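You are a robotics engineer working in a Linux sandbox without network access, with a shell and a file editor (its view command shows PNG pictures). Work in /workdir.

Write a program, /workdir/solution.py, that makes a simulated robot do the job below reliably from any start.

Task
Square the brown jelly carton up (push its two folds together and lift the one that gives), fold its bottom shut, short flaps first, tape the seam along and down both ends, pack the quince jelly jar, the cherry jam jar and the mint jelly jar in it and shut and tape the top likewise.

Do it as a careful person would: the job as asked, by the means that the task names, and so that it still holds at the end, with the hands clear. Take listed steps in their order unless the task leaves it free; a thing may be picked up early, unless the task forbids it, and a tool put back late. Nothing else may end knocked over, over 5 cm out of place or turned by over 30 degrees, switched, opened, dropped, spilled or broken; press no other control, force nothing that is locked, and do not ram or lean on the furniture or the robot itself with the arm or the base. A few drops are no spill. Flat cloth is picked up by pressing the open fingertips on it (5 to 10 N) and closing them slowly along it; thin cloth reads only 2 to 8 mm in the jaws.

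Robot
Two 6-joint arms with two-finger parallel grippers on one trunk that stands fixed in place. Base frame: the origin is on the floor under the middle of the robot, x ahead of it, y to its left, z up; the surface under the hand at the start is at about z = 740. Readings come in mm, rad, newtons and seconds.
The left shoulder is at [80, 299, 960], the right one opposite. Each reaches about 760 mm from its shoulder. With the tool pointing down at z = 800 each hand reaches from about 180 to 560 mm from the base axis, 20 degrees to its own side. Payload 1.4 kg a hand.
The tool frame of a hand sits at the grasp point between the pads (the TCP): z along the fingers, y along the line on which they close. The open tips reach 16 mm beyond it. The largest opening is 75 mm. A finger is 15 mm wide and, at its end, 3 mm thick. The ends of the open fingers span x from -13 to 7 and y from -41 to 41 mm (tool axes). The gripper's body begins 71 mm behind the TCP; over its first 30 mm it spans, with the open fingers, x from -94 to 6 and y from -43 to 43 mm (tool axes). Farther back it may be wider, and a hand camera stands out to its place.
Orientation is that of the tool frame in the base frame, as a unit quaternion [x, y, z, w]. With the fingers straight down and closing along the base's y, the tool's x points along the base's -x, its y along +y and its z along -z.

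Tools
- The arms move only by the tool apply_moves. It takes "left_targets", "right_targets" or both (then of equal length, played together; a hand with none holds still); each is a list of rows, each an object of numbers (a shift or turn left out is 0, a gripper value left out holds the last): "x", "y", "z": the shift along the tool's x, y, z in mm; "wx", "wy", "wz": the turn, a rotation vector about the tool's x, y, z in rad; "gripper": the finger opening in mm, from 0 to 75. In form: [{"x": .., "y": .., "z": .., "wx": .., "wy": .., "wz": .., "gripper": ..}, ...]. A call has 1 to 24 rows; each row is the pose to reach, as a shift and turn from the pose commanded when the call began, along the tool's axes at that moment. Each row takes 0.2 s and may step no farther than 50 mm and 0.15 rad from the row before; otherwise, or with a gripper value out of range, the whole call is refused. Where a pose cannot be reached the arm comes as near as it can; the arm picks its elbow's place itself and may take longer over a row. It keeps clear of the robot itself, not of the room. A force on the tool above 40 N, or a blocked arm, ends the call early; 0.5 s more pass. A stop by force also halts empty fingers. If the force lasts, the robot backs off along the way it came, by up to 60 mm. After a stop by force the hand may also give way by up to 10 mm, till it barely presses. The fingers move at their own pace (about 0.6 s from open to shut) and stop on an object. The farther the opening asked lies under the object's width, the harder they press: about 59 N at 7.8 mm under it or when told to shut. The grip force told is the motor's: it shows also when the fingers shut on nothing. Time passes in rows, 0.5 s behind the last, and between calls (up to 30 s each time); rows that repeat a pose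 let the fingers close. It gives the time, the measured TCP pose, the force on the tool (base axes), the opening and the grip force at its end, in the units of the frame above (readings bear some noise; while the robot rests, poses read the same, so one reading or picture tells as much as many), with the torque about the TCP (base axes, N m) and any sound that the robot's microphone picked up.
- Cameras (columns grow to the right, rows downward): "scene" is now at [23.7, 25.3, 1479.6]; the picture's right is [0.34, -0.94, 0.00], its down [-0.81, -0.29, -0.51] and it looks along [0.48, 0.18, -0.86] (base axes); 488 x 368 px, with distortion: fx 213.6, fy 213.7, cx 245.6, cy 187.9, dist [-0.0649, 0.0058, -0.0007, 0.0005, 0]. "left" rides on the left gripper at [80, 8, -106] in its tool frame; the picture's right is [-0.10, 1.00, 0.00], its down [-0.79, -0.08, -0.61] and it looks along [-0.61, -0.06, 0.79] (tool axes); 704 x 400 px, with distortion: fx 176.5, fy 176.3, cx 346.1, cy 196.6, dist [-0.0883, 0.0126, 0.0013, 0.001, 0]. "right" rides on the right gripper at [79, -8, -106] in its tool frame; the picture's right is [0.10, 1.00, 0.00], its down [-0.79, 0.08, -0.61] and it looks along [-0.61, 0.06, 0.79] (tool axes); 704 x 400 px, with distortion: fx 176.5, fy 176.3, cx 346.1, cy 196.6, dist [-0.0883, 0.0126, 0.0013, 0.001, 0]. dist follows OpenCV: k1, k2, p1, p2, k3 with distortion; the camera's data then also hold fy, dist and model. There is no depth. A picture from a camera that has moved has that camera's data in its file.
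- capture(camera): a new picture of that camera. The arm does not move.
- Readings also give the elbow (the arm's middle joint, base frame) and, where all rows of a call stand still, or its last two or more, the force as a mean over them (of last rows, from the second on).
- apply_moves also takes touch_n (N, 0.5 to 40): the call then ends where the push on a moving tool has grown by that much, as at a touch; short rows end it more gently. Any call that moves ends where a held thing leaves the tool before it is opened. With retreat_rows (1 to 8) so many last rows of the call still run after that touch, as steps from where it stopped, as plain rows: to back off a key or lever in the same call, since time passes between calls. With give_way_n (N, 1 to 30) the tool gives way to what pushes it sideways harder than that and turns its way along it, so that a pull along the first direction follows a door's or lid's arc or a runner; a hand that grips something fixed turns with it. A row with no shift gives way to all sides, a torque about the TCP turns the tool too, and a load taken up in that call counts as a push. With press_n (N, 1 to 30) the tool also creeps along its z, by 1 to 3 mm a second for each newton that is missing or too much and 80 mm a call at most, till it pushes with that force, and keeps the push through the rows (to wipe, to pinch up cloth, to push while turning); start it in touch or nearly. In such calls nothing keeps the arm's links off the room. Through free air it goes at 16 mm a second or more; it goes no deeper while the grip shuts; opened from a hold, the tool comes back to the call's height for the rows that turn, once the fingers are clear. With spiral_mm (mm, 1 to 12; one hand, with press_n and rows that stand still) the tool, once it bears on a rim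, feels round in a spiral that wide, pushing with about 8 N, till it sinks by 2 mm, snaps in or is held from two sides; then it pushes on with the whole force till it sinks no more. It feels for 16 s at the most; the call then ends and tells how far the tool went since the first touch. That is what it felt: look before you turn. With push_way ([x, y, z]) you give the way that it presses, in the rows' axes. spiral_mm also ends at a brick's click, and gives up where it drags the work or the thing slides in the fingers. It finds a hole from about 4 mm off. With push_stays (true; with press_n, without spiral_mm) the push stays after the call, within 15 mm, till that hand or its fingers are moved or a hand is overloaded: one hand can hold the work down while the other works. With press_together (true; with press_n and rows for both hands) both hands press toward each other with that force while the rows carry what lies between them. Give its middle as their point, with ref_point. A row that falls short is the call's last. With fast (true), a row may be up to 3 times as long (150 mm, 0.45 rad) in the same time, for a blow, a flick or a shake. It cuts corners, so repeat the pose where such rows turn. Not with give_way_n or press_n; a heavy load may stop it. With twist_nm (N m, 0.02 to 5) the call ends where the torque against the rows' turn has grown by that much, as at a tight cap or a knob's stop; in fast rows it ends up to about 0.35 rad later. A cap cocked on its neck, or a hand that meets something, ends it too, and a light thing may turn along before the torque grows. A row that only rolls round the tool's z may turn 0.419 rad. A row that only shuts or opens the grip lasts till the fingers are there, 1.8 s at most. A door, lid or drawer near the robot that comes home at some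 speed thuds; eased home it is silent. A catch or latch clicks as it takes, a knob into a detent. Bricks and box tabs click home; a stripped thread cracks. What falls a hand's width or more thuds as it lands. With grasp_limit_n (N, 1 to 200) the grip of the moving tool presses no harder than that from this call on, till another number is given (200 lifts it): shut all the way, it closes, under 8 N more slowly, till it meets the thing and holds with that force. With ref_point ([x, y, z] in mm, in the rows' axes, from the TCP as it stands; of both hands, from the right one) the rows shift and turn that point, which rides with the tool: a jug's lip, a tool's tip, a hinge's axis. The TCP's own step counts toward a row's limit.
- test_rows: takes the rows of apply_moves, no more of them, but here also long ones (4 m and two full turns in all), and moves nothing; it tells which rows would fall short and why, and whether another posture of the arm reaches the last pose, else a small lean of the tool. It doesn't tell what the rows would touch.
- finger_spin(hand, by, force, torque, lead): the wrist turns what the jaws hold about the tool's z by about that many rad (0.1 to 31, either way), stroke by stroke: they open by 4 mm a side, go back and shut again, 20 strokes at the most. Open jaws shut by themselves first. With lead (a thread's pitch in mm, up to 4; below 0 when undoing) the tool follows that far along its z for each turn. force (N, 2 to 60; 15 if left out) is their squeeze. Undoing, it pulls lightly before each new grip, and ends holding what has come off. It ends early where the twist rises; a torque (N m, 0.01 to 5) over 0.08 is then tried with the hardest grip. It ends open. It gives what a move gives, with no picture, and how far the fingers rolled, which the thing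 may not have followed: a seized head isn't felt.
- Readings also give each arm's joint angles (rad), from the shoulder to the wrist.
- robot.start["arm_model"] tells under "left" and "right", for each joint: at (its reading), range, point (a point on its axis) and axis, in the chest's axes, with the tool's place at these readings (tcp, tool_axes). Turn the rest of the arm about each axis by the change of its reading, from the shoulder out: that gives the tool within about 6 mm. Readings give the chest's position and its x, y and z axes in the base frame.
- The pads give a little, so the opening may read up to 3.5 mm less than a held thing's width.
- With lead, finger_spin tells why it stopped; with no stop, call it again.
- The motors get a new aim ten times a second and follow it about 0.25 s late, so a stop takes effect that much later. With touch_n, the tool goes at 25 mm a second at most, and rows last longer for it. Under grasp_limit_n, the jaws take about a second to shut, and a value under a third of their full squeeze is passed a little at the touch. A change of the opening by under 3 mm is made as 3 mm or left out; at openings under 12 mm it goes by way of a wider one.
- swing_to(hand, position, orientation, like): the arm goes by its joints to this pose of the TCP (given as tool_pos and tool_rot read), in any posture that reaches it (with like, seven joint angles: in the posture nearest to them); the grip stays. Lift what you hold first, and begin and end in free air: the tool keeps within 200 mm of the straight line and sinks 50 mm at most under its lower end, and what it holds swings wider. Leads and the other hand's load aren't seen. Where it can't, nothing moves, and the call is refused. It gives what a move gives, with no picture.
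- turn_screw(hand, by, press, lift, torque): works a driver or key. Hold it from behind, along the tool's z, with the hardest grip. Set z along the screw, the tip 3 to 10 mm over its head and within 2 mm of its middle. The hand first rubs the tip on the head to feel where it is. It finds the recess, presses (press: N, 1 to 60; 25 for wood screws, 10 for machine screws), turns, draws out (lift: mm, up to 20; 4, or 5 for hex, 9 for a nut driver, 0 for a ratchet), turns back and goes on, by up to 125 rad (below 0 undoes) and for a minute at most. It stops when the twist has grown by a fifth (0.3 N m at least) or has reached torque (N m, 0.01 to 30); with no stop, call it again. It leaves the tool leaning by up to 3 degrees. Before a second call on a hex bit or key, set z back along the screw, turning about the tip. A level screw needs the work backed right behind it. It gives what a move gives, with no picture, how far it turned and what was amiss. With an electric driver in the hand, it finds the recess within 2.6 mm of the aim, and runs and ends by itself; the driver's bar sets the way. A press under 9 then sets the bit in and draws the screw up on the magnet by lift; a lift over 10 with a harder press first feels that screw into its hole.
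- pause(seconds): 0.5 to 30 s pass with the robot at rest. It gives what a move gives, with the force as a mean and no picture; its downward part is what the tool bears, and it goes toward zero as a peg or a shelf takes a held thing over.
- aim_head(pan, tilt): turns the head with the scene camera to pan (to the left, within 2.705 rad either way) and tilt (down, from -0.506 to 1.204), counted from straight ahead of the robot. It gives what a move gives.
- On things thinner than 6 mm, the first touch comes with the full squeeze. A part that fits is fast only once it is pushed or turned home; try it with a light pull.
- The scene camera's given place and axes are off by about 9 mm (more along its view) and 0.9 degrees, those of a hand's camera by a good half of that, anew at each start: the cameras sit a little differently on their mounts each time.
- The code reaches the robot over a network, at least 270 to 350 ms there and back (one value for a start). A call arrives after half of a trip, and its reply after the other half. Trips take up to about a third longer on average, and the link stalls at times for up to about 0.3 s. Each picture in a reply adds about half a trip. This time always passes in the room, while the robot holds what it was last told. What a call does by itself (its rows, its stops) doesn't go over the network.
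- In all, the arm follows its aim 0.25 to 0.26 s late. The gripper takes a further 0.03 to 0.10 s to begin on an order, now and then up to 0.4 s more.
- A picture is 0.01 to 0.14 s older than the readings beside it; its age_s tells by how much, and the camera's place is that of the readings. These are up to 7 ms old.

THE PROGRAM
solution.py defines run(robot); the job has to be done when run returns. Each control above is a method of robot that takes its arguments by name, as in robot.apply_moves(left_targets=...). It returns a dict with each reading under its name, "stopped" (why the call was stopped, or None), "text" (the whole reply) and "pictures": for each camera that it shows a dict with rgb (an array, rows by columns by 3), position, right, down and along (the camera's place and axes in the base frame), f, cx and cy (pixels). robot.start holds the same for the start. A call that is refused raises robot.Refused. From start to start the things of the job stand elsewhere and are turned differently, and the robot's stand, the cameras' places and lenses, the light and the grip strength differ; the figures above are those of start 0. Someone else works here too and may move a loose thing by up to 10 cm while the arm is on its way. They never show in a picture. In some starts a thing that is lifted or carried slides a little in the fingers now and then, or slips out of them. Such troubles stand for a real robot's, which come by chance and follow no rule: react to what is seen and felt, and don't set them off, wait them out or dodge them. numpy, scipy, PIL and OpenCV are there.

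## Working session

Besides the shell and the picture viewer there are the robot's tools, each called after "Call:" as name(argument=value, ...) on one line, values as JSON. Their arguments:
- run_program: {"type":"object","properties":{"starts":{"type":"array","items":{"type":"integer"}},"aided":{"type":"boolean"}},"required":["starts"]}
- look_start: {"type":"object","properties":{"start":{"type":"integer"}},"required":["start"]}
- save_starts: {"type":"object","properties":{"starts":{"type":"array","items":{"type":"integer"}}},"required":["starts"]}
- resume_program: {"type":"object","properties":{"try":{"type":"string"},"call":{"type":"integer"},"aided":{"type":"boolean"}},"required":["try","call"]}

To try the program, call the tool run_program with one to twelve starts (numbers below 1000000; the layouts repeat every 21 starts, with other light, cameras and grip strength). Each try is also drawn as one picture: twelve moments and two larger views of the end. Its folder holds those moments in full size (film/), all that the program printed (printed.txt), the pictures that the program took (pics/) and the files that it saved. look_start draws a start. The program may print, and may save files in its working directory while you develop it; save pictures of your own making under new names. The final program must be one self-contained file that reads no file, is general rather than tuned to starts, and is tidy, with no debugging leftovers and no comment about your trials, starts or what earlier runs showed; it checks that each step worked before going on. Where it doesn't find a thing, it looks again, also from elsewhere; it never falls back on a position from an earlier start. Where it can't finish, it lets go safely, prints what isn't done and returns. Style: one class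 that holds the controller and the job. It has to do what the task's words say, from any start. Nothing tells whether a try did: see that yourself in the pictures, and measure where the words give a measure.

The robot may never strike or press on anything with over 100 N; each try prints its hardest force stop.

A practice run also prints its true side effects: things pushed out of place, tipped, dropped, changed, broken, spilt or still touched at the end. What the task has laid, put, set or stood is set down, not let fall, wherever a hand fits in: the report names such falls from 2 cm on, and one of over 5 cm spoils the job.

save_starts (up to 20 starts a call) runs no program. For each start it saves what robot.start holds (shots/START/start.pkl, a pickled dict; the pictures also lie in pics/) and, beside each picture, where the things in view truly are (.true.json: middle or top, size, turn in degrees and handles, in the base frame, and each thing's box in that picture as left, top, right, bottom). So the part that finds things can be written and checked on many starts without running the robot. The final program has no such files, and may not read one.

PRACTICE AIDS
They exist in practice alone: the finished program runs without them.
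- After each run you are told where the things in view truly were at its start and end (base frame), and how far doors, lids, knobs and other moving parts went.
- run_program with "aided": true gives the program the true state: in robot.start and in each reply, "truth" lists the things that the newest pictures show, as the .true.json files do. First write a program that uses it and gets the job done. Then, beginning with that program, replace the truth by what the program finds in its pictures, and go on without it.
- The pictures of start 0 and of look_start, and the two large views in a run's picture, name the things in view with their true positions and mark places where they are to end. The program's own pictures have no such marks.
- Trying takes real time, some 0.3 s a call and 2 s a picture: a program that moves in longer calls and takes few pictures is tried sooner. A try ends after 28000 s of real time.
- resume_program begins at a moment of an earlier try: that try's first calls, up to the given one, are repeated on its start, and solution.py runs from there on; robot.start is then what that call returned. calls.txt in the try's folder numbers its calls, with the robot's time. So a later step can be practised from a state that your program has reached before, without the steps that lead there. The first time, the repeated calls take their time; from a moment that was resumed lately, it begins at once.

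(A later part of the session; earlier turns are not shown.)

```bash
cd /workdir; wc -l src/*.py; cat build.sh; cat src/e_steps.py
```

```text
  285 src/a_geometry.py
  372 src/b_vision.py
   86 src/c_ways.py
  483 src/d_job.py
  585 src/e_steps.py
 1811 total
#!/bin/bash
# build.sh final | build.sh dev "LAST=5; RESUME=('063_start6',3); VERBOSE=(6,)"
cd /workdir; cat src/a_geometry.py src/b_vision.py src/c_ways.py src/d_job.py src/e_steps.py > solution.py
if [ "$1" = dev ]; then cat dev/hook.py >> solution.py; echo "LAST=99; RESUME=None; VERBOSE=(); $2" >> solution.py; fi
python3 -m py_compile solution.py; wc -l solution.py

    # ------------------------------------------------------------ jars

    def grasp(self, hand, at, slope, height, skip=None):
        """The best way to grip a jar standing there with the fingers leaning so, and the room that it leaves."""
        outward, turns = bearing(at - FOOT[hand]), np.arange(-100, 101, 20)
        ways = [Way(level(at, height), leaning(heading(outward + by), slope), 75) for by in turns]
        rooms = self.room(hand, [[way, backed(way, 35), backed(way, 25, 65)] for way in ways], skip)
        k = np.argmax(np.minimum(rooms, 22) - np.abs(turns) / 10)
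        return ways[k], rooms[k]

    def take_jar(self, hand, name, way):
        """Picks a jar up, after looking at it again from just short of the grip if the hand doesn't hide it."""
        self.travel(hand, backed(way, 25, 65))
        at, upright = self.jars[name], way.R[2, 2] < -0.9
        for view in map(self.look, (hand, 'scene') if way.R[2, 2] < -0.8 else ('scene',)):
            shifts = [jar.at - at for jar in find_jars(view, at, 60) if norm(jar.at - at) < 25]
            if shifts and view.name == hand:
                at = at + (shifts[0] if upright else (shifts[0] @ way.R[:, 1]) * way.R[:, 1])
            if shifts:
                break
        else:
            if upright or in_sight(view, at):
                raise RuntimeError('the jar is not where it was')
        self.pick(hand, way._replace(p=level(at, way.p[2])), 35, 52, jar_balls(at), JAR_WEIGHT, at - 38 * UP)

    def shift_jar(self, name, costs):
        """Carries a jar to the cheapest free cell of the map that a hand can take it to."""
        at = self.jars[name]
        taken = ball_distance(self.things(name), GRID + 30 * UP) < 62
        taken |= (panel_distance(self.panels(), GRID + 30 * UP) < 60) | (self.free < 50)
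        costs = np.where(taken, np.inf, costs + 150 * self.hidden + 0.1 * norm(GRID - at))[::2, ::2]
        grips = [(hand, slope, TABLE + 45 + slope / 5) for slope in (0, 20, 35, 48, 58) for hand in HANDS]
        grips = [(grip, way) for grip in grips for way, room in [self.grasp(grip[0], at, *grip[1:], name)] if room > 8]
        for k in np.argsort(costs, None)[:np.isfinite(costs).sum()]:
            spot = GRID[::2, ::2].reshape(-1, 3)[k]
            for (hand, slope, height), way in grips:
                if abs(norm((spot - FOOT[hand])[:2]) - 330 - 4.5 * slope) < 150:
                    end, room = self.grasp(hand, spot, slope, height, name)
                    if room > 12:
                        self.take_jar(hand, name, way)
                        del self.jars[name]
                        try:
                            return self.put(hand, end)
                        finally:
                            self.jars[name] = level(spot, JAR_TOP)
        raise RuntimeError('there is nowhere to put a jar')

    def in_the_way(self, points):
        """How deep points lie in the space that hands and carton sweep."""
        x, y, _ = np.moveaxis(points - self.site, -1, 0)
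        return np.maximum(np.minimum(155 - np.abs(x - 420), 470 - np.abs(y - 10)),
                          np.minimum(220 - np.abs(x - 420), 190 - np.abs(y)))

    def clear_jars(self):
        """Takes the jars out of the way of the work, the lying carton's way to its place included."""
        states = [self.carton]
        if self.stance == 'lying' and self.carton[WALL_ANGLE] < SQUARE:
            while self.carton[WALL_ANGLE] < AJAR and self.next_slide(states[-1]).any():
                states += list(states[-1] + np.linspace(0.25, 1, 4)[:, None] * self.next_slide(states[-1]))
            states.append(sheared(states[-1], 150))

        def depth(points):
            swept = np.min([panel_distance(carton_panels(self.stance, state), points + 30 * UP) for state in states], 0)
            kept = ball_distance(gun_balls(*self.gun_stand), points + 29 * UP)
            return np.max([self.in_the_way(points), 55 - swept, 70 - kept], 0)

        for _ in range(3 * len(SLOTS)):
            names = [name for name, at in self.jars.items() if depth(level(at, TABLE)) > 0]
            if not names:
                return
            costs = np.interp(depth(GRID), [-45, -12, -8, 500], [0, 70, 1e4, 1.05e4]) + np.maximum(REACH - 380, 0)
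            self.shift_jar(min(names, key=lambda name: self.on_map(REACH, self.jars[name])), costs)
            self.park()
        raise RuntimeError('the jars stay in the way')

    def pack(self, name):
        """Stands a jar in the carton; one that is far off is first brought nearer."""
        along, across, slope = SLOTS[name]
        self.park()
        self.locate()
        self.find_jars()
        for _ in range(3):
            (way, room), hand = max(((self.grasp(hand, self.jars[name], -slope, JAR_TOP - 4, name), hand)
                                     for hand in HANDS), key=lambda found: found[0][1])
            if room > 10:
                break
            self.shift_jar(name, np.maximum(REACH - 360, 0) + 1e3 * (panel_distance(self.panels(), GRID) < 130))
            self.park()
        else:
            raise RuntimeError('a jar is out of reach')
        middle, d, i = self.carton_frame()

        def inside(place, z, slope, grip=None):
            return Way(level(middle + place * d + across * i, z), leaning(-d, -slope), grip)

        self.take_jar(hand, name, way)
        origin = self.jars.pop(name)
        try:
            self.travel(hand, inside(10, 1003, -18))
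            self.confirm()
            first = min(along, 62) if not 0 < along < 60 else 15
            self.follow(hand, inside(15, 940, -5), inside(first, 900, slope), step=25)
            self.settle(hand)
            self.follow(hand, inside(first, 828, slope), inside(along, 828, slope), step=18)
            self.release(hand, inside(along, 814 if along > 0 else 811, slope, 61))
        except RuntimeError:
            self.jars[name] = origin
            raise
        self.packed.append(name)
        self.follow(hand, inside(along, 880, slope), inside(10, 960, -12), inside(10, 1000, -18), step=30)
        self.check_packed(hand, inside(along, JAR_TOP, 0).p)

    def check_packed(self, hand, at):
        return [[(jar.at - at, jar.score) for jar in find_jars(self.look(camera), at, 60)] for camera in (hand, 'scene')]

    # ------------------------------------------------------------ squaring up

    def next_slide(self, state):
        """The next change that takes the flat carton toward its place: first shifts, then turns."""
        miss = np.r_[self.site[:2] + (420, -22) - sheared(state, FLAT)[:2], wrap(-90 - state[2]), np.zeros(9)]
        if norm(miss[:2]) < 18 and abs(miss[2]) < 5:
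            return 0 * miss
        miss[2] = np.clip(miss[2], -70, 70) if norm(miss[:2]) < 70 else 0
        return miss

    def slide(self):
        """Slides the flat carton to its place under the fingertips: one hand shifts it, both hands turn it."""
        for _ in range(7):
            self.take_stock()
            change = self.next_slide(self.carton)
            if not change.any():
                return
            states = sheared(self.carton, FLAT) + np.linspace(0, 1, 7)[:, None] * change
            above = 45 + 150 * sin(self.carton[WALL_ANGLE])
            if change[2]:
                offset = vec(135 * sin(states[3, 2]), 105 * cos(states[3, 2]), 0)
                paths = {hand: [fingertip(level(state, TABLE + 9) + SIDE[hand] * turn(UP, state[2]) @ offset,
                                          leaning(EX, 11), 0, -7 * UP) for state in states] for hand in HANDS}
            else:
                plans = []
                for hand, place, toward, slope in product(HANDS, (-100, 0, 100), range(0, 360, 30), (0, 15, 30)):
                    ways = [fingertip(level(state, TABLE + 9) + place * heading(state[2]),
                                      leaning(heading(toward), slope), 75, -12 * UP) for state in states]
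                    plans.append((hand, abs(place) / 20 + slope / 5, [backed(ways[0], above), *ways, backed(ways[-1], above)]))
                hand, ways = self.best(plans)
                paths = {hand: ways[1:-1]}
            first = {hand: ways[0] for hand, ways in paths.items()}
            self.approach(raised(first, above))
            self.move(raised(first, 12), step=15)
            self.move(raised(first, 0), first, step=4)
            self.expect('lying', self.carton + change)
            self.move(*[{hand: dragging(*ways[k:k + 2]) for hand, ways in paths.items()} for k in range(6)], step=12)
            last = {hand: ways[-1] for hand, ways in paths.items()}
            self.move(last, raised(last, 0), raised(last, above))
        raise RuntimeError('the flat carton does not slide to its place')

    def best(self, plans, skip='carton'):
        """Of plans, each a hand, a cost and ways, the cheapest that leaves enough room."""
        rated = []
        for hand in {plan[0] for plan in plans}:
            own = [plan for plan in plans if plan[0] == hand]
            rooms = self.room(hand, [ways for _, _, ways in own], skip)
            rated += [(min(room, 40) - cost, hand, ways) for room, (_, cost, ways) in zip(rooms, own) if room > 0]
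        if not rated:
            raise RuntimeError('no hand reaches there')
        return max(rated, key=lambda plan: plan[0])[1:]

    def approach(self, ways):
        """Brings the hands to their first ways, and looks whether the carton is still there."""
        for hand, way in ways.items():
            self.travel(hand, way)
        self.confirm()

    def lower_folds(self):
        """The edges of the wall that the carton lies on, the direction from left to right, and the side for the cameras."""
        u = heading(self.carton[2])
        middle = carton_middle('lying', sheared(self.carton, 0)) - 75 * u
        return middle - 110 * u, middle + 110 * u, u, cross(u, UP)

    def pop_open(self):
        """Pushes the two folds together, lifts the one that gives, and holds the walls square."""
        (left, right, u, camera), start = self.lower_folds(), self.carton[WALL_ANGLE]

        def folds(angle, push=0, radius=151, out=-0.5, gap=0):
            tip = hinged(right, -u, angle - 90, radius + gap, out - 3.5 - (0, 2, -2, 4, 1)[self.tries])[0]
            return {'left': fingertip(left - (1 + gap) * u - 2 * UP, edgewise(u, 50, camera), 0, push * u - 3 * UP),
                    'right': fingertip(tip, edgewise(-u, 50, camera), 0, -push * u)}

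        self.approach(raised(folds(start, gap=18), 40))
        self.move(raised(folds(start, gap=18), 0), folds(start, gap=10), step=8)
        self.move(*[folds(start, push) for push in range(6)], step=4)
        self.move(*[folds(*row) for row in POP if start < 8 or row[0] > start + 5 and row[1] < 10], step=15)
        share, _, state = self.fit(self.look('scene'), 'lying', sheared(self.carton, 90))
        if share < 0.55 or state[WALL_ANGLE] < 70:
            self.move(*[folds(angle, 0, 145, 8) for angle in (65, 40, 20)], folds(10, gap=25), step=15)
            raise RuntimeError('the carton stays flat')
        self.guesses.append(('lying', sheared(state, 30)))
        self.expect('lying', state)

    def square_up(self):
        """Opens the carton and bends its walls well past square, a fold between the jaws, as they spring back."""
        def fork(angle, down=0, over=0, out=0):
            _, along, outward = hinged(right, -u, angle - 90, 0)
            tip = right + 150 * along + (3 / sin(angle / 2) - 12 / np.tan(np.radians(angle / 2)) + out) * unit(along + u)
            return fingertip(tip, edgewise(-u, min(62, 90 - angle / 2), camera), 24, -down * along - over * outward)

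        def stop(back, up, slope=58):
            return fingertip(left - back * u + up * UP, edgewise(u, slope, camera))

        self.take_stock()
        if self.carton[WALL_ANGLE] > SQUARE:
            return
        popped = self.carton[WALL_ANGLE] < AJAR
        if popped:
            self.slide()
            self.pop_open()
        (left, right, u, camera), start = self.lower_folds(), self.carton[WALL_ANGLE]
        if popped:
            self.move(*[{'left': stop(2, 0), 'right': fork(start, 3, 3, out)} for out in (12, 6, 0, 0)])
        else:
            self.approach({'left': stop(25, 35), 'right': fork(start, out=55)})
            self.move({'left': stop(14, 0), 'right': fork(start, out=20)}, {'left': stop(4, 0), 'right': fork(start)}, step=10)
        self.follow('right', *[fork(a, np.interp(a, [35, 70], [1, 4]), np.interp(a, [35, 80], [1, 3]))
                               for a in np.arange(106, start, -8)[::-1]])
        self.follow('left', stop(105, 25), stop(200, 70, 35))
        self.follow('right', *[fork(a, np.interp(a, [114, 140], [3.5, 2.5]), np.interp(a, [114, 140], [3.5, 6]))
                               for a in np.linspace(114, 142, 6)], step=15)
        self.wait(4 + 4 * self.tries)
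        self.follow('right', *[fork(a, 2, (a - 90) / 20) for a in (130, 120, 110, 100, 90)], fork(88), fork(86, out=50))
        self.guesses += [('lying', sheared(self.carton, angle)) for angle in (60, 75)]
        self.expect('lying', sheared(self.carton, 86))
        self.park()
        self.locate()
        if self.carton[WALL_ANGLE] < SQUARE:
            raise RuntimeError('the carton springs back')

    # ------------------------------------------------------------ turning and moving the carton

    def tip_over(self, inward, reach, grip, roll, start, top, end):
        """Takes the carton between the open hands and turns its top away from the robot by a quarter."""
        def hold(at, share=0, gap=0, force=8, line=-EY):
            angle = roll + 90 * share
            tilt = min(18, np.degrees(np.arcsin(min(1, 0.225 / abs(cos(angle))))))
            return clamp(at, line, reach + gap, angle, tilt + gap / 3, grip, force)

        self.approach(hold(start + 15 * UP, 0, 28, 0, inward))
        self.move(*[hold(start, 0, gap, force, inward) for gap, force in ((22, 0), (0, 0), (0, 8))], step=10)
        above = vec(start[0], end[1], top)
        self.move(hold(start + 10 * UP, line=inward), hold(above),
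                  *[hold(above + share * (level(end, top) - above), share) for share in np.linspace(0, 1, 16)[1:]],
                  hold(end + 15 * UP, 1), step=15)
        self.move(hold(end - 2 * UP, 1), step=4)
        self.move(hold(end, 1, 0, 0), hold(end, 1, 8, 0), hold(end, 0.85, 26, 0), step=10)

    def stand_up(self):
        """Stands the square carton on its top flaps, bottom up."""
< truncated lines 270-314 >
...[3:]])
                self.locate()
            middle, _, i = self.carton_frame()
            end = self.site + vec(420, 0, 853)
            self.tip_over(i, 80, 40, -50, middle, 925, end)
            self.expect('on end', np.r_[end[:2], -90, 90, np.zeros(4), np.full(4, 90)])
            self.locate()
        if self.stance == 'on end':
            middle, d, i = self.carton_frame()
            end = self.site + vec(345, 0, 806)
            self.tip_over(d, 80, 40, -42, middle - 14 * i, 885, end)
            self.expect('upright', np.r_[end[:2], 180, 90, np.full(4, 90), np.zeros(4)])
            self.park()
            self.locate()
        if self.stance != 'upright':
            raise RuntimeError('the carton has not turned')

    # ------------------------------------------------------------ flaps

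    def read_flaps(self, flaps, least, most):
        view = self.look('scene')
        for flap in flaps:
            self.estimate[CARTON[8 + flap]] = flap_angle(view, self.stance, self.carton, flap, least, most)
        return self.carton[8:][list(flaps)]

    def fold_short_flaps(self):
        self.drag(395, 0, 90)
        middle, d, _ = self.carton_frame()

        def push(left, left_force, right, right_force, out=0):
            ways = {}
            for hand, angle, force in (('left', left, left_force), ('right', right, right_force)):
                inward = -SIDE[hand] * d
                tip, _, outward = hinged(middle + SHORT_HINGE * UP - HALF_LENGTH * inward, inward, angle, 55, out)
                slope = np.interp(angle, [0, 90, 98, 150], [60, 45, 35, 20])
                ways[hand] = fingertip(tip, leaning(inward, slope), 20, -force * outward)
            return ways

        start, crease = self.carton[[9, 11]], CREASE[self.stance]
        self.approach(push(start[0], 0, start[1], 0, 45))
        self.move(push(start[0], 0, start[1], 0, 15), *[push(*row) for row in FOLD + crease if row[0] >= start.min()])
        self.wait(5 + 3 * self.tries)
        self.move(*[push(*row) for row in crease[::-1]], *[push(a, 0, a, 0) for a in (80, 60, 45)], push(45, 0, 45, 0, 40))
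        self.estimate[CARTON[[9, 11]]] = 90 if self.stance == 'stilted' else 62, 90
        self.park()
        self.locate()
        if (self.read_flaps((1, 3), 0, 110) < (76 if self.stance == 'stilted' else 45, 76)).any():
            raise RuntimeError('a short flap springs back')

    def long_flap(self, hand):
        """A hand's work on the long flap on its side: its push is corrected by how far the fingertip lags."""
        middle, d, i = self.carton_frame()
        inward = SIDE[hand] * i
        hinge = middle + LONG_HINGE * UP - HALF_WIDTH * inward + (50 if hand == 'right' and self.packed else 35) * d
        return SimpleNamespace(hand=hand, hinge=hinge, inward=inward, toward=heading(-65 * SIDE[hand]), push=0, pull=0)

    def on_flap(self, flap, angle, out=0, force=None):
        flap.tip, flap.along, flap.outward = hinged(flap.hinge, flap.inward, angle, 55, out)
        if force is None:
            force = NONE if out else flap.pull * flap.along - (7.7 * min(angle / 21, 1) + flap.push) * flap.outward
        return fingertip(flap.tip, leaning(flap.toward, np.interp(angle, [0, 90], [70, 52])), 0, force)

    def fold_long(self, flaps, beside=lambda angle: {}):
        """Folds long flaps level; beside gives the way of a hand that meanwhile holds something down."""
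        self.move({flap.hand: self.on_flap(flap, 0, 8) for flap in flaps})
        for angle in (0, 8, 16, 26, 38, 50, 62, 74, 85):
            self.move({**{flap.hand: self.on_flap(flap, angle) for flap in flaps}, **beside(angle)})
            for flap in flaps:
                lag = flap.tip - self.felt(flap.hand)
                flap.push = np.clip(flap.push - 0.18 * lag @ flap.outward, -3, 5)
                flap.pull = np.clip(flap.pull + 0.18 * lag @ flap.along, -1.2, 1.2)
        self.move({flap.hand: self.on_flap(flap, 90, force=-9 * UP) for flap in flaps})

    def fold_in_turn(self, left, right):
        """Folds the long flaps one by one, as the near short flap has to be held down on the jars."""
        middle, d, i = self.carton_frame()

        def near(angle, force=0, out=0, sideways=0):
            tip, _, outward = hinged(middle + SHORT_HINGE * UP + HALF_LENGTH * d - 30 * i, -d, angle, 34, out)
            return fingertip(tip, leaning(-d, np.interp(angle, [55, 90], [35, 15])), 0, sideways * i - force * outward)

        def brace(angle):
            return 4 * min(1, angle / 16) * cos(angle)

        def holding(angle):
            slope, force = (np.interp(angle, [50, 74], ends) for ends in ((33, 52), (20, 9)))
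            return fingertip(tip, leaning(right.toward, slope), 0, -force * UP - brace(angle) * (angle < 55) * i)

        self.approach({'left': near(55, 0, 70), 'right': self.on_flap(right, 0, 50)})
        self.follow('left', near(55, 0, 10), near(62, 2), near(75, 6), near(90, 10), near(98, 20), step=12)
        self.fold_long([right], lambda angle: {'left': near(98, 20, 0, brace(angle))})
        tip, outside = self.felt('right'), self.on_flap(left, 0, 50)
        self.follow('left', near(98), near(90, 0, 115), backed(outside, 70), outside)
        self.follow('right', fingertip(tip, leaning(right.toward, 44), 0, -11 * UP), holding(0))
        self.fold_long([left], lambda angle: {'right': holding(angle)})

    def fold_long_flaps(self):
        """Folds both long flaps. The left hand then spreads its fingers over the two, and the right one is free."""
        left, right = map(self.long_flap, HANDS)
        if self.packed:
            self.fold_in_turn(left, right)
        else:
            self.approach({flap.hand: self.on_flap(flap, 0, 40) for flap in (left, right)})
            self.fold_long([left, right])
        tip = self.felt('left')

        def spread(opening, roll, force, shared=0, slope=50):
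            R = turn(left.toward, roll) @ leaning(left.toward, slope)
            way = fingertip(tip - opening / 2 * R[:, 1], R, opening, -force * UP)
            return way._replace(point=TIP + opening / 2 * (1 - shared) * EY)

        self.follow('left', *[spread(opening, -6, 9) for opening in (0, 12, 24, 36, 48, 56, 56)], spread(56, 0, 9),
                    spread(56, 0, 12, 0.7))
        at = self.felt('right')
        self.follow('right', *[fingertip(at - out * right.inward + up * UP, leaning(right.toward, 52))
                               for out, up in ((0, 0), (20, 25), (130, 100))])
        self.follow('left', spread(56, 0, 13, 1, 40), spread(56, 0, 18, 1, 28))
        self.estimate[CARTON[UPPER_FLAPS]] = 90
        angles, self.estimate[CARTON[UPPER_FLAPS]] = self.read_flaps((0, 2), 30, 100), 90
        if angles.min() < 0:
            raise RuntimeError('a long flap springs back')

    # ------------------------------------------------------------ taping

    def choose_gun_stand(self):
        """Finds a pose for the gun, out of the way of the work, from which it can be taken with the grip for taping."""
        spots = GRID[::2, ::2][((self.free > 55) & (norm((GRID - FOOT['right'])[..., :2]) < 600))[::2, ::2]]
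        poses = [(level(spot, GUN_HEIGHT), lying_axes(yaw)) for spot in spots for yaw in range(-60, 121, 15)]
        balls = np.array([gun_balls(*pose)[:, :3] for pose in poses])
        costs = np.maximum(self.in_the_way(balls).max(1), 0) + np.maximum(35 - self.on_map(self.table, balls), 0).mean(1)
        poses = [(poses[k], costs[k]) for k in np.argsort(costs)[:1500]]
        grips = [on_gun(*pose, TAPING_GRIP) for pose, _ in poses]
        rooms = self.room('right', [[grip, backed(grip, 35, 65)] for grip in grips], 'all')
        k = np.argmax(np.minimum(rooms, 25) - 1e3 * (rooms < 5) - [cost for _, cost in poses])
        if rooms[k] < 5:
            raise RuntimeError('there is no place for the tape gun')
        self.gun_stand = poses[k][0]

    def take_gun(self, grip):
        """Looks at the gun again from above the grip, and picks it up."""
        self.travel('right', backed(on_gun(*self.gun, grip), 35, 65))
        handle = self.gun[0] + self.gun[1] @ HANDLE
        for camera in ('right', 'scene'):
            guns = [gun for gun in find_gun(self.look(camera), handle, 90) if gun.axes[2, 2] == self.gun[1][2, 2]]
            if guns and norm(guns[0].at - self.gun[0]) < 25:
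                break
        else:
            raise RuntimeError('the tape gun is not where it was')
        at, axes = self.gun = guns[0].at, guns[0].axes
        self.pick('right', on_gun(at, axes, grip), 200, 22, gun_balls(at, axes), GUN_WEIGHT, at + axes @ GUN_BALANCE)

    def carry_gun(self, at, axes):
        for _ in range(3):
            self.find_gun()
            if norm(at - self.gun[0]) < 25 and angle_between(axes, self.gun[1]) < 0.2:
                return
            plans = []
            for place, slope, ahead in product((-50, -75, -100), (-30, -15, 0, 15, 30, 45), (False, True)):
                ways = [on_gun(*pose, gun_grip(place, slope, ahead)) for pose in (self.gun, (at, axes))]
                plans.append(('right', abs(slope) / 5 - place / 10, ways + [backed(way, 35, 65) for way in ways]))
            start, end = self.best(plans, 'gun')[1][:2]
            self.take_gun(start._replace(p=(start.p - self.gun[0]) @ self.gun[1], R=self.gun[1].T @ start.R))
            self.put_gun(end, (at, axes))
        raise RuntimeError('the tape gun does not stay where it is laid')

    def put_gun(self, way, pose):
        self.gun = None
        try:
            self.put('right', way)
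        finally:
            self.gun = pose
        self.park('right')

    def seal(self):
        """Folds the long flaps, and tapes up the far end, along the seam and down the near end."""
        self.take_stock()
        self.carry_gun(*self.gun_stand)
        middle, d, i = self.carton_frame()
        top, drift = middle + 52 * UP, np.zeros(3)
        lever = (ROLLER - TAPING_GRIP.p) @ TAPING_GRIP.R

        def roll(along, up, tilt, ahead=0, down=0):
            axes = rolling_axes(d, tilt)
            way = on_gun(top + along * d + up * UP + drift - axes @ ROLLER, axes, TAPING_GRIP)
            return way._replace(grip=None, force=ahead * d - down * UP, point=lever)

        def run(rows, steer=False):
            for group in [[row] for row in rows] if steer else [rows]:
                self.follow('right', *[roll(*row) for row in group], step=5, swing=0.06)
                if steer:
                    lag = top + group[0][0] * d + group[0][1] * UP - self.felt('right', lever)
                    drift[:] += 0.6 * np.clip(lag - (lag @ d) * d * bool(group[0][3]), -10, 10)

        def beside(up, force=NONE):
            return fingertip(top + (2.5 + up) * UP - 52 * i + 20 * d, leaning(heading(-105), 45), 0, force)

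        self.fold_long_flaps()
        self.take_gun(TAPING_GRIP)
        origin, self.gun, self.snapped = self.gun, None, False
        try:
            self.travel('right', roll(-180, -45, -4))
            self.check_gun_grip()
            self.follow('right', roll(-158, -60, -8), step=12)
            run(RUN_UP, True)
            run(FIRST_END)
            held = self.goal['left']
            self.follow('left', backed(held, 0), backed(held, 25), beside(25), beside(2), beside(0, -18 * UP), step=12)
            run(SEAM)
            run(OVER_EDGE, True)
            self.follow('left', beside(0, 3 * d - 19 * UP))
            run(LAST_END)
            for tilt in (34, 28, 22):
                if tilt > 30 or not self.snapped:
                    run([(125, -62, tilt, -5, 0)])
            run([(150, -62, 30), (170, -50, 30)])
            self.follow('left', beside(0), beside(30))
            self.park('left')
        except RuntimeError:
            self.gun = origin
            raise
        self.put_gun(on_gun(*origin, TAPING_GRIP), origin)
        self.check_tape()

    def check_gun_grip(self):
        """Makes sure that the gun has not slid in the fingers."""
        view = self.look('right')
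        p, R = true_chain('right', self.errors('right'), view.q, view.loads)[:2]
        axes = R @ TAPING_GRIP.R.T
        if norm(hub_shift(view, p - axes @ TAPING_GRIP.p, axes)) > 99:
            raise RuntimeError('the tape gun has slid in the fingers')

    def check_tape(self):
        """Looks whether the tape lies along the seam and down both ends."""
        self.locate()
        middle, d, i = self.carton_frame()
        top, view = middle + 53 * UP, self.look('scene')
        shares = [taped(view, top, d, i, (-100, 100)), taped(view, top + 113 * d, -UP, i, (12, 36))]
        self.travel('right', next(self.viewpoints('right', top - 113 * d - 25 * UP, 1, d)))
        shares.append(taped(self.look('right'), top - 113 * d, -UP, i, (12, 36)))
        self.park()
        if np.any(np.array(shares) < -1):
            raise RuntimeError('the tape does not hold')

    # ------------------------------------------------------------ the whole job

    def steps(self):
        return [('find the carton', self.find_flat_carton), ('calibrate', self.calibrate),
                ('find the jars and the tape gun', self.survey), ('find a place for the tape gun', self.choose_gun_stand),
                ('make room', self.slide), ('lay the tape gun ready', lambda: self.carry_gun(*self.gun_stand)),
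                ('calibrate there', self.calibrate),
                ('square the carton up', self.square_up), ('turn it bottom up', self.stand_up),
                ("fold the bottom's short flaps", self.fold_short_flaps), ('set it for taping', self.drag, 437, 10, 150),
                ('shut and tape the bottom', self.seal),
                ('turn the carton upright', self.turn_upright),
                *[(f'pack the {name} jar', self.pack, name) for name in SLOTS],
                ("fold the top's short flaps", self.fold_short_flaps), ('set it for taping', self.drag, 450, 10, 150),
                ('shut and tape the top', self.seal), ('put the tape gun back', lambda: self.carry_gun(*self.gun_home)),
                ('take the hands clear', self.park)]

    def attempt(self, step, *arguments):
        """Tries a step a few times, and tells what went wrong last if it never works."""
        for self.tries in range(5):
            try:
                step(*arguments)
                return None
            except (RuntimeError, self.robot.Refused) as trouble:
                last = trouble
            try:
                self.withdraw()
            except (RuntimeError, self.robot.Refused) as trouble:
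                last = trouble
        return last

    def work(self):
        steps = self.steps()
        for k, (_, *step) in enumerate(steps):
            trouble = self.attempt(*step)
            if trouble:
                print(f'Gave up, as {trouble}. Not done:', '; '.join(words for words, *_ in steps[k:]))
                return


def run(robot):
    CartonPacker(robot).work()
```

```bash
cd /workdir; sed -n 268,318p src/e_steps.py; cat src/c_ways.py
```

```text
    def drag(self, x, y, yaw):
        """Pinches a long flap's edge and draws the standing carton to a place."""
        for _ in range(4):
            self.park()
            self.locate()
            change = np.r_[self.site[:2] + (x, y) - self.carton[:2], yaw - self.carton[2], np.zeros(9)]
            if norm(change[:2]) < 14 and abs(change[2]) < 5:
                return
            height, plans = STANCES[self.stance][1] + LONG_HINGE + FLAP - 23, []
            for hand, flap, place, slope, way_round in product(HANDS, (1, -1), (-60, 0, 60), (-15, 0, 15, 30), (1, -1)):
                ways = [Way(level(state, height) + flap * HALF_WIDTH * heading(state[2] + 90) + place * heading(state[2]),
                            leaning(way_round * heading(state[2]), slope), 45)
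                        for state in self.carton + np.linspace(0, 1, 7)[:, None] * change]
                plans.append((hand, abs(place) / 20, [backed(ways[0], 55), *ways, backed(ways[-1], 55)]))
            hand, ways = self.best(plans)
            self.approach({hand: ways[0]})
            self.follow(hand, ways[1])
            self.follow(hand, *[ways[1]._replace(grip=0)] * 2, grasp_limit_n=30)
            self.expect(self.stance, self.carton + change)
            self.follow(hand, *[backed(way, 3)._replace(grip=0) for way in ways[1:-1]], ways[-2]._replace(grip=0),
                        step=18, swing=0.08)
            self.follow(hand, ways[-2], ways[-2], ways[-1], grasp_limit_n=200)
        raise RuntimeError('the carton does not follow to its place')

    def turn_upright(self):
        """Turns the carton in two quarter turns onto its taped bottom."""
        self.take_stock()
        if self.stance == 'stilted':
            if abs(self.carton[2] - 180) > 6:
                middle = carton_middle(self.stance, self.carton)
                self.approach(clamp(middle + 20 * UP, -EY, 150, 0, 27, 75))
                self.move(*[clamp(middle, -EY, reach, 0, 27, 75, force)
                            for reach, force in ((132, 0), (82, 0), (82, 3), (82, 3), (82, 0), (110, 0))], step=10)
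                self.expect('stilted', np.r_[self.carton[:2], 180, self.carton[3:]])
                self.locate()
            middle, _, i = self.carton_frame()
            end = self.site + vec(420, 0, 853)
            self.tip_over(i, 80, 40, -50, middle, 925, end)
            self.expect('on end', np.r_[end[:2], -90, 90, np.zeros(4), np.full(4, 90)])
            self.locate()
        if self.stance == 'on end':
            middle, d, i = self.carton_frame()
            end = self.site + vec(345, 0, 806)
            self.tip_over(d, 80, 40, -42, middle - 14 * i, 885, end)
            self.expect('upright', np.r_[end[:2], 180, 90, np.full(4, 90), np.zeros(4)])
            self.park()
            self.locate()
        if self.stance != 'upright':
            raise RuntimeError('the carton has not turned')



# ---------------------------------------------------------------- ways of the hands

def fingertip(tip, R, grip=0, force=NONE):
    return Way(tip - 16 * R[:, 2], R, grip, force)


def leaning(toward, slope):
    """Tool axes that lean toward a level direction, with the camera behind and the jaws side by side."""
    return frame(lean(toward, slope), cross(UP, toward))


def edgewise(toward, slope, camera):
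    """Tool axes that lean toward a level direction, with the camera beside and one jaw over the other."""
    return frame(lean(toward, slope), cross(lean(toward, slope), camera))


def backed(way, up, back=0):
    """The way raised and drawn back along the fingers, without its force."""
    return way._replace(p=way.p + up * UP - back * way.R[:, 2], force=NONE)


def raised(ways, up, back=0):
    return {hand: backed(way, up, back) for hand, way in ways.items()}


def dragging(start, end):
    """The end of a stroke that presses down, with the pull that friction calls for."""
    return end._replace(force=end.force - 0.35 * end.force[2] * unit(end.p - start.p))


def between(start, end, share):
    """The pose and the forces on the hand part of the way from one way to another."""
    R = start.R @ rodrigues(share * rotvec(start.R.T @ end.R))
    forces = [(start.point, (share - 1) * start.force), (end.point, -share * end.force)]
    return start.p + share * (end.p - start.p), R, forces


def row_count(hand, start, end):
    """How many rows a straight move of the joints needs."""
    p, R = chain(hand, np.linspace(start, end, 13))[:2]
    return max(1, int(np.ceil(12 * max(norm(np.diff(p, axis=0)).max() / 45, angle_between(R[1:], R[:-1]).max() / 0.135))))


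def clamp(middle, inward, reach, roll, tilt, grip, force=0):
    """Both hands pointing at each other across the carton, rolled about that line and tilted off it."""
    down, ways = turn(inward, -roll) @ -UP, {}
    for hand in HANDS:
        push = SIDE[hand] * inward
        z = push * cos(tilt) + down * sin(tilt)
        ways[hand] = fingertip(middle - reach * push, frame(z, cross(z, down)), grip, force * push)
    return ways


def hinged(hinge, inward, angle, radius, out=0):
    """A fingertip's place on the outside of a flap, the direction up the flap, and that out of it."""
    along, outward = UP * cos(angle) + inward * sin(angle), UP * sin(angle) - inward * cos(angle)
    return hinge + radius * along + (3.5 + out) * outward, along, outward


def gun_grip(place, slope, camera_ahead):
    """A hold on the handle, in the gun's own axes."""
    return Way(vec(place, HANDLE[1], -5), frame(lean(EX, slope), -EY if camera_ahead else EY), 60)


def on_gun(at, axes, grip):
    return grip._replace(p=at + axes @ grip.p, R=axes @ grip.R)


def rolling_axes(along, tilt):
    """Axes of the gun when it stands on its roller, tilted toward the way that it goes."""
    x, y = lean(-along, tilt), UP * sin(tilt) - along * cos(tilt)
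    return np.column_stack([x, y, cross(x, y)])


def jar_balls(at):
    return vec(*[(*at[:2], TABLE + height, 34) for height in (20, 52)])


def gun_balls(at, axes):
    return np.c_[at + GUN_BALLS[:, :3] @ axes.T, GUN_BALLS[:, 3]]


def ball_distance(balls, points):
    return (norm(points[..., None, :] - balls[:, :3]) - balls[:, 3]).min(-1)
```

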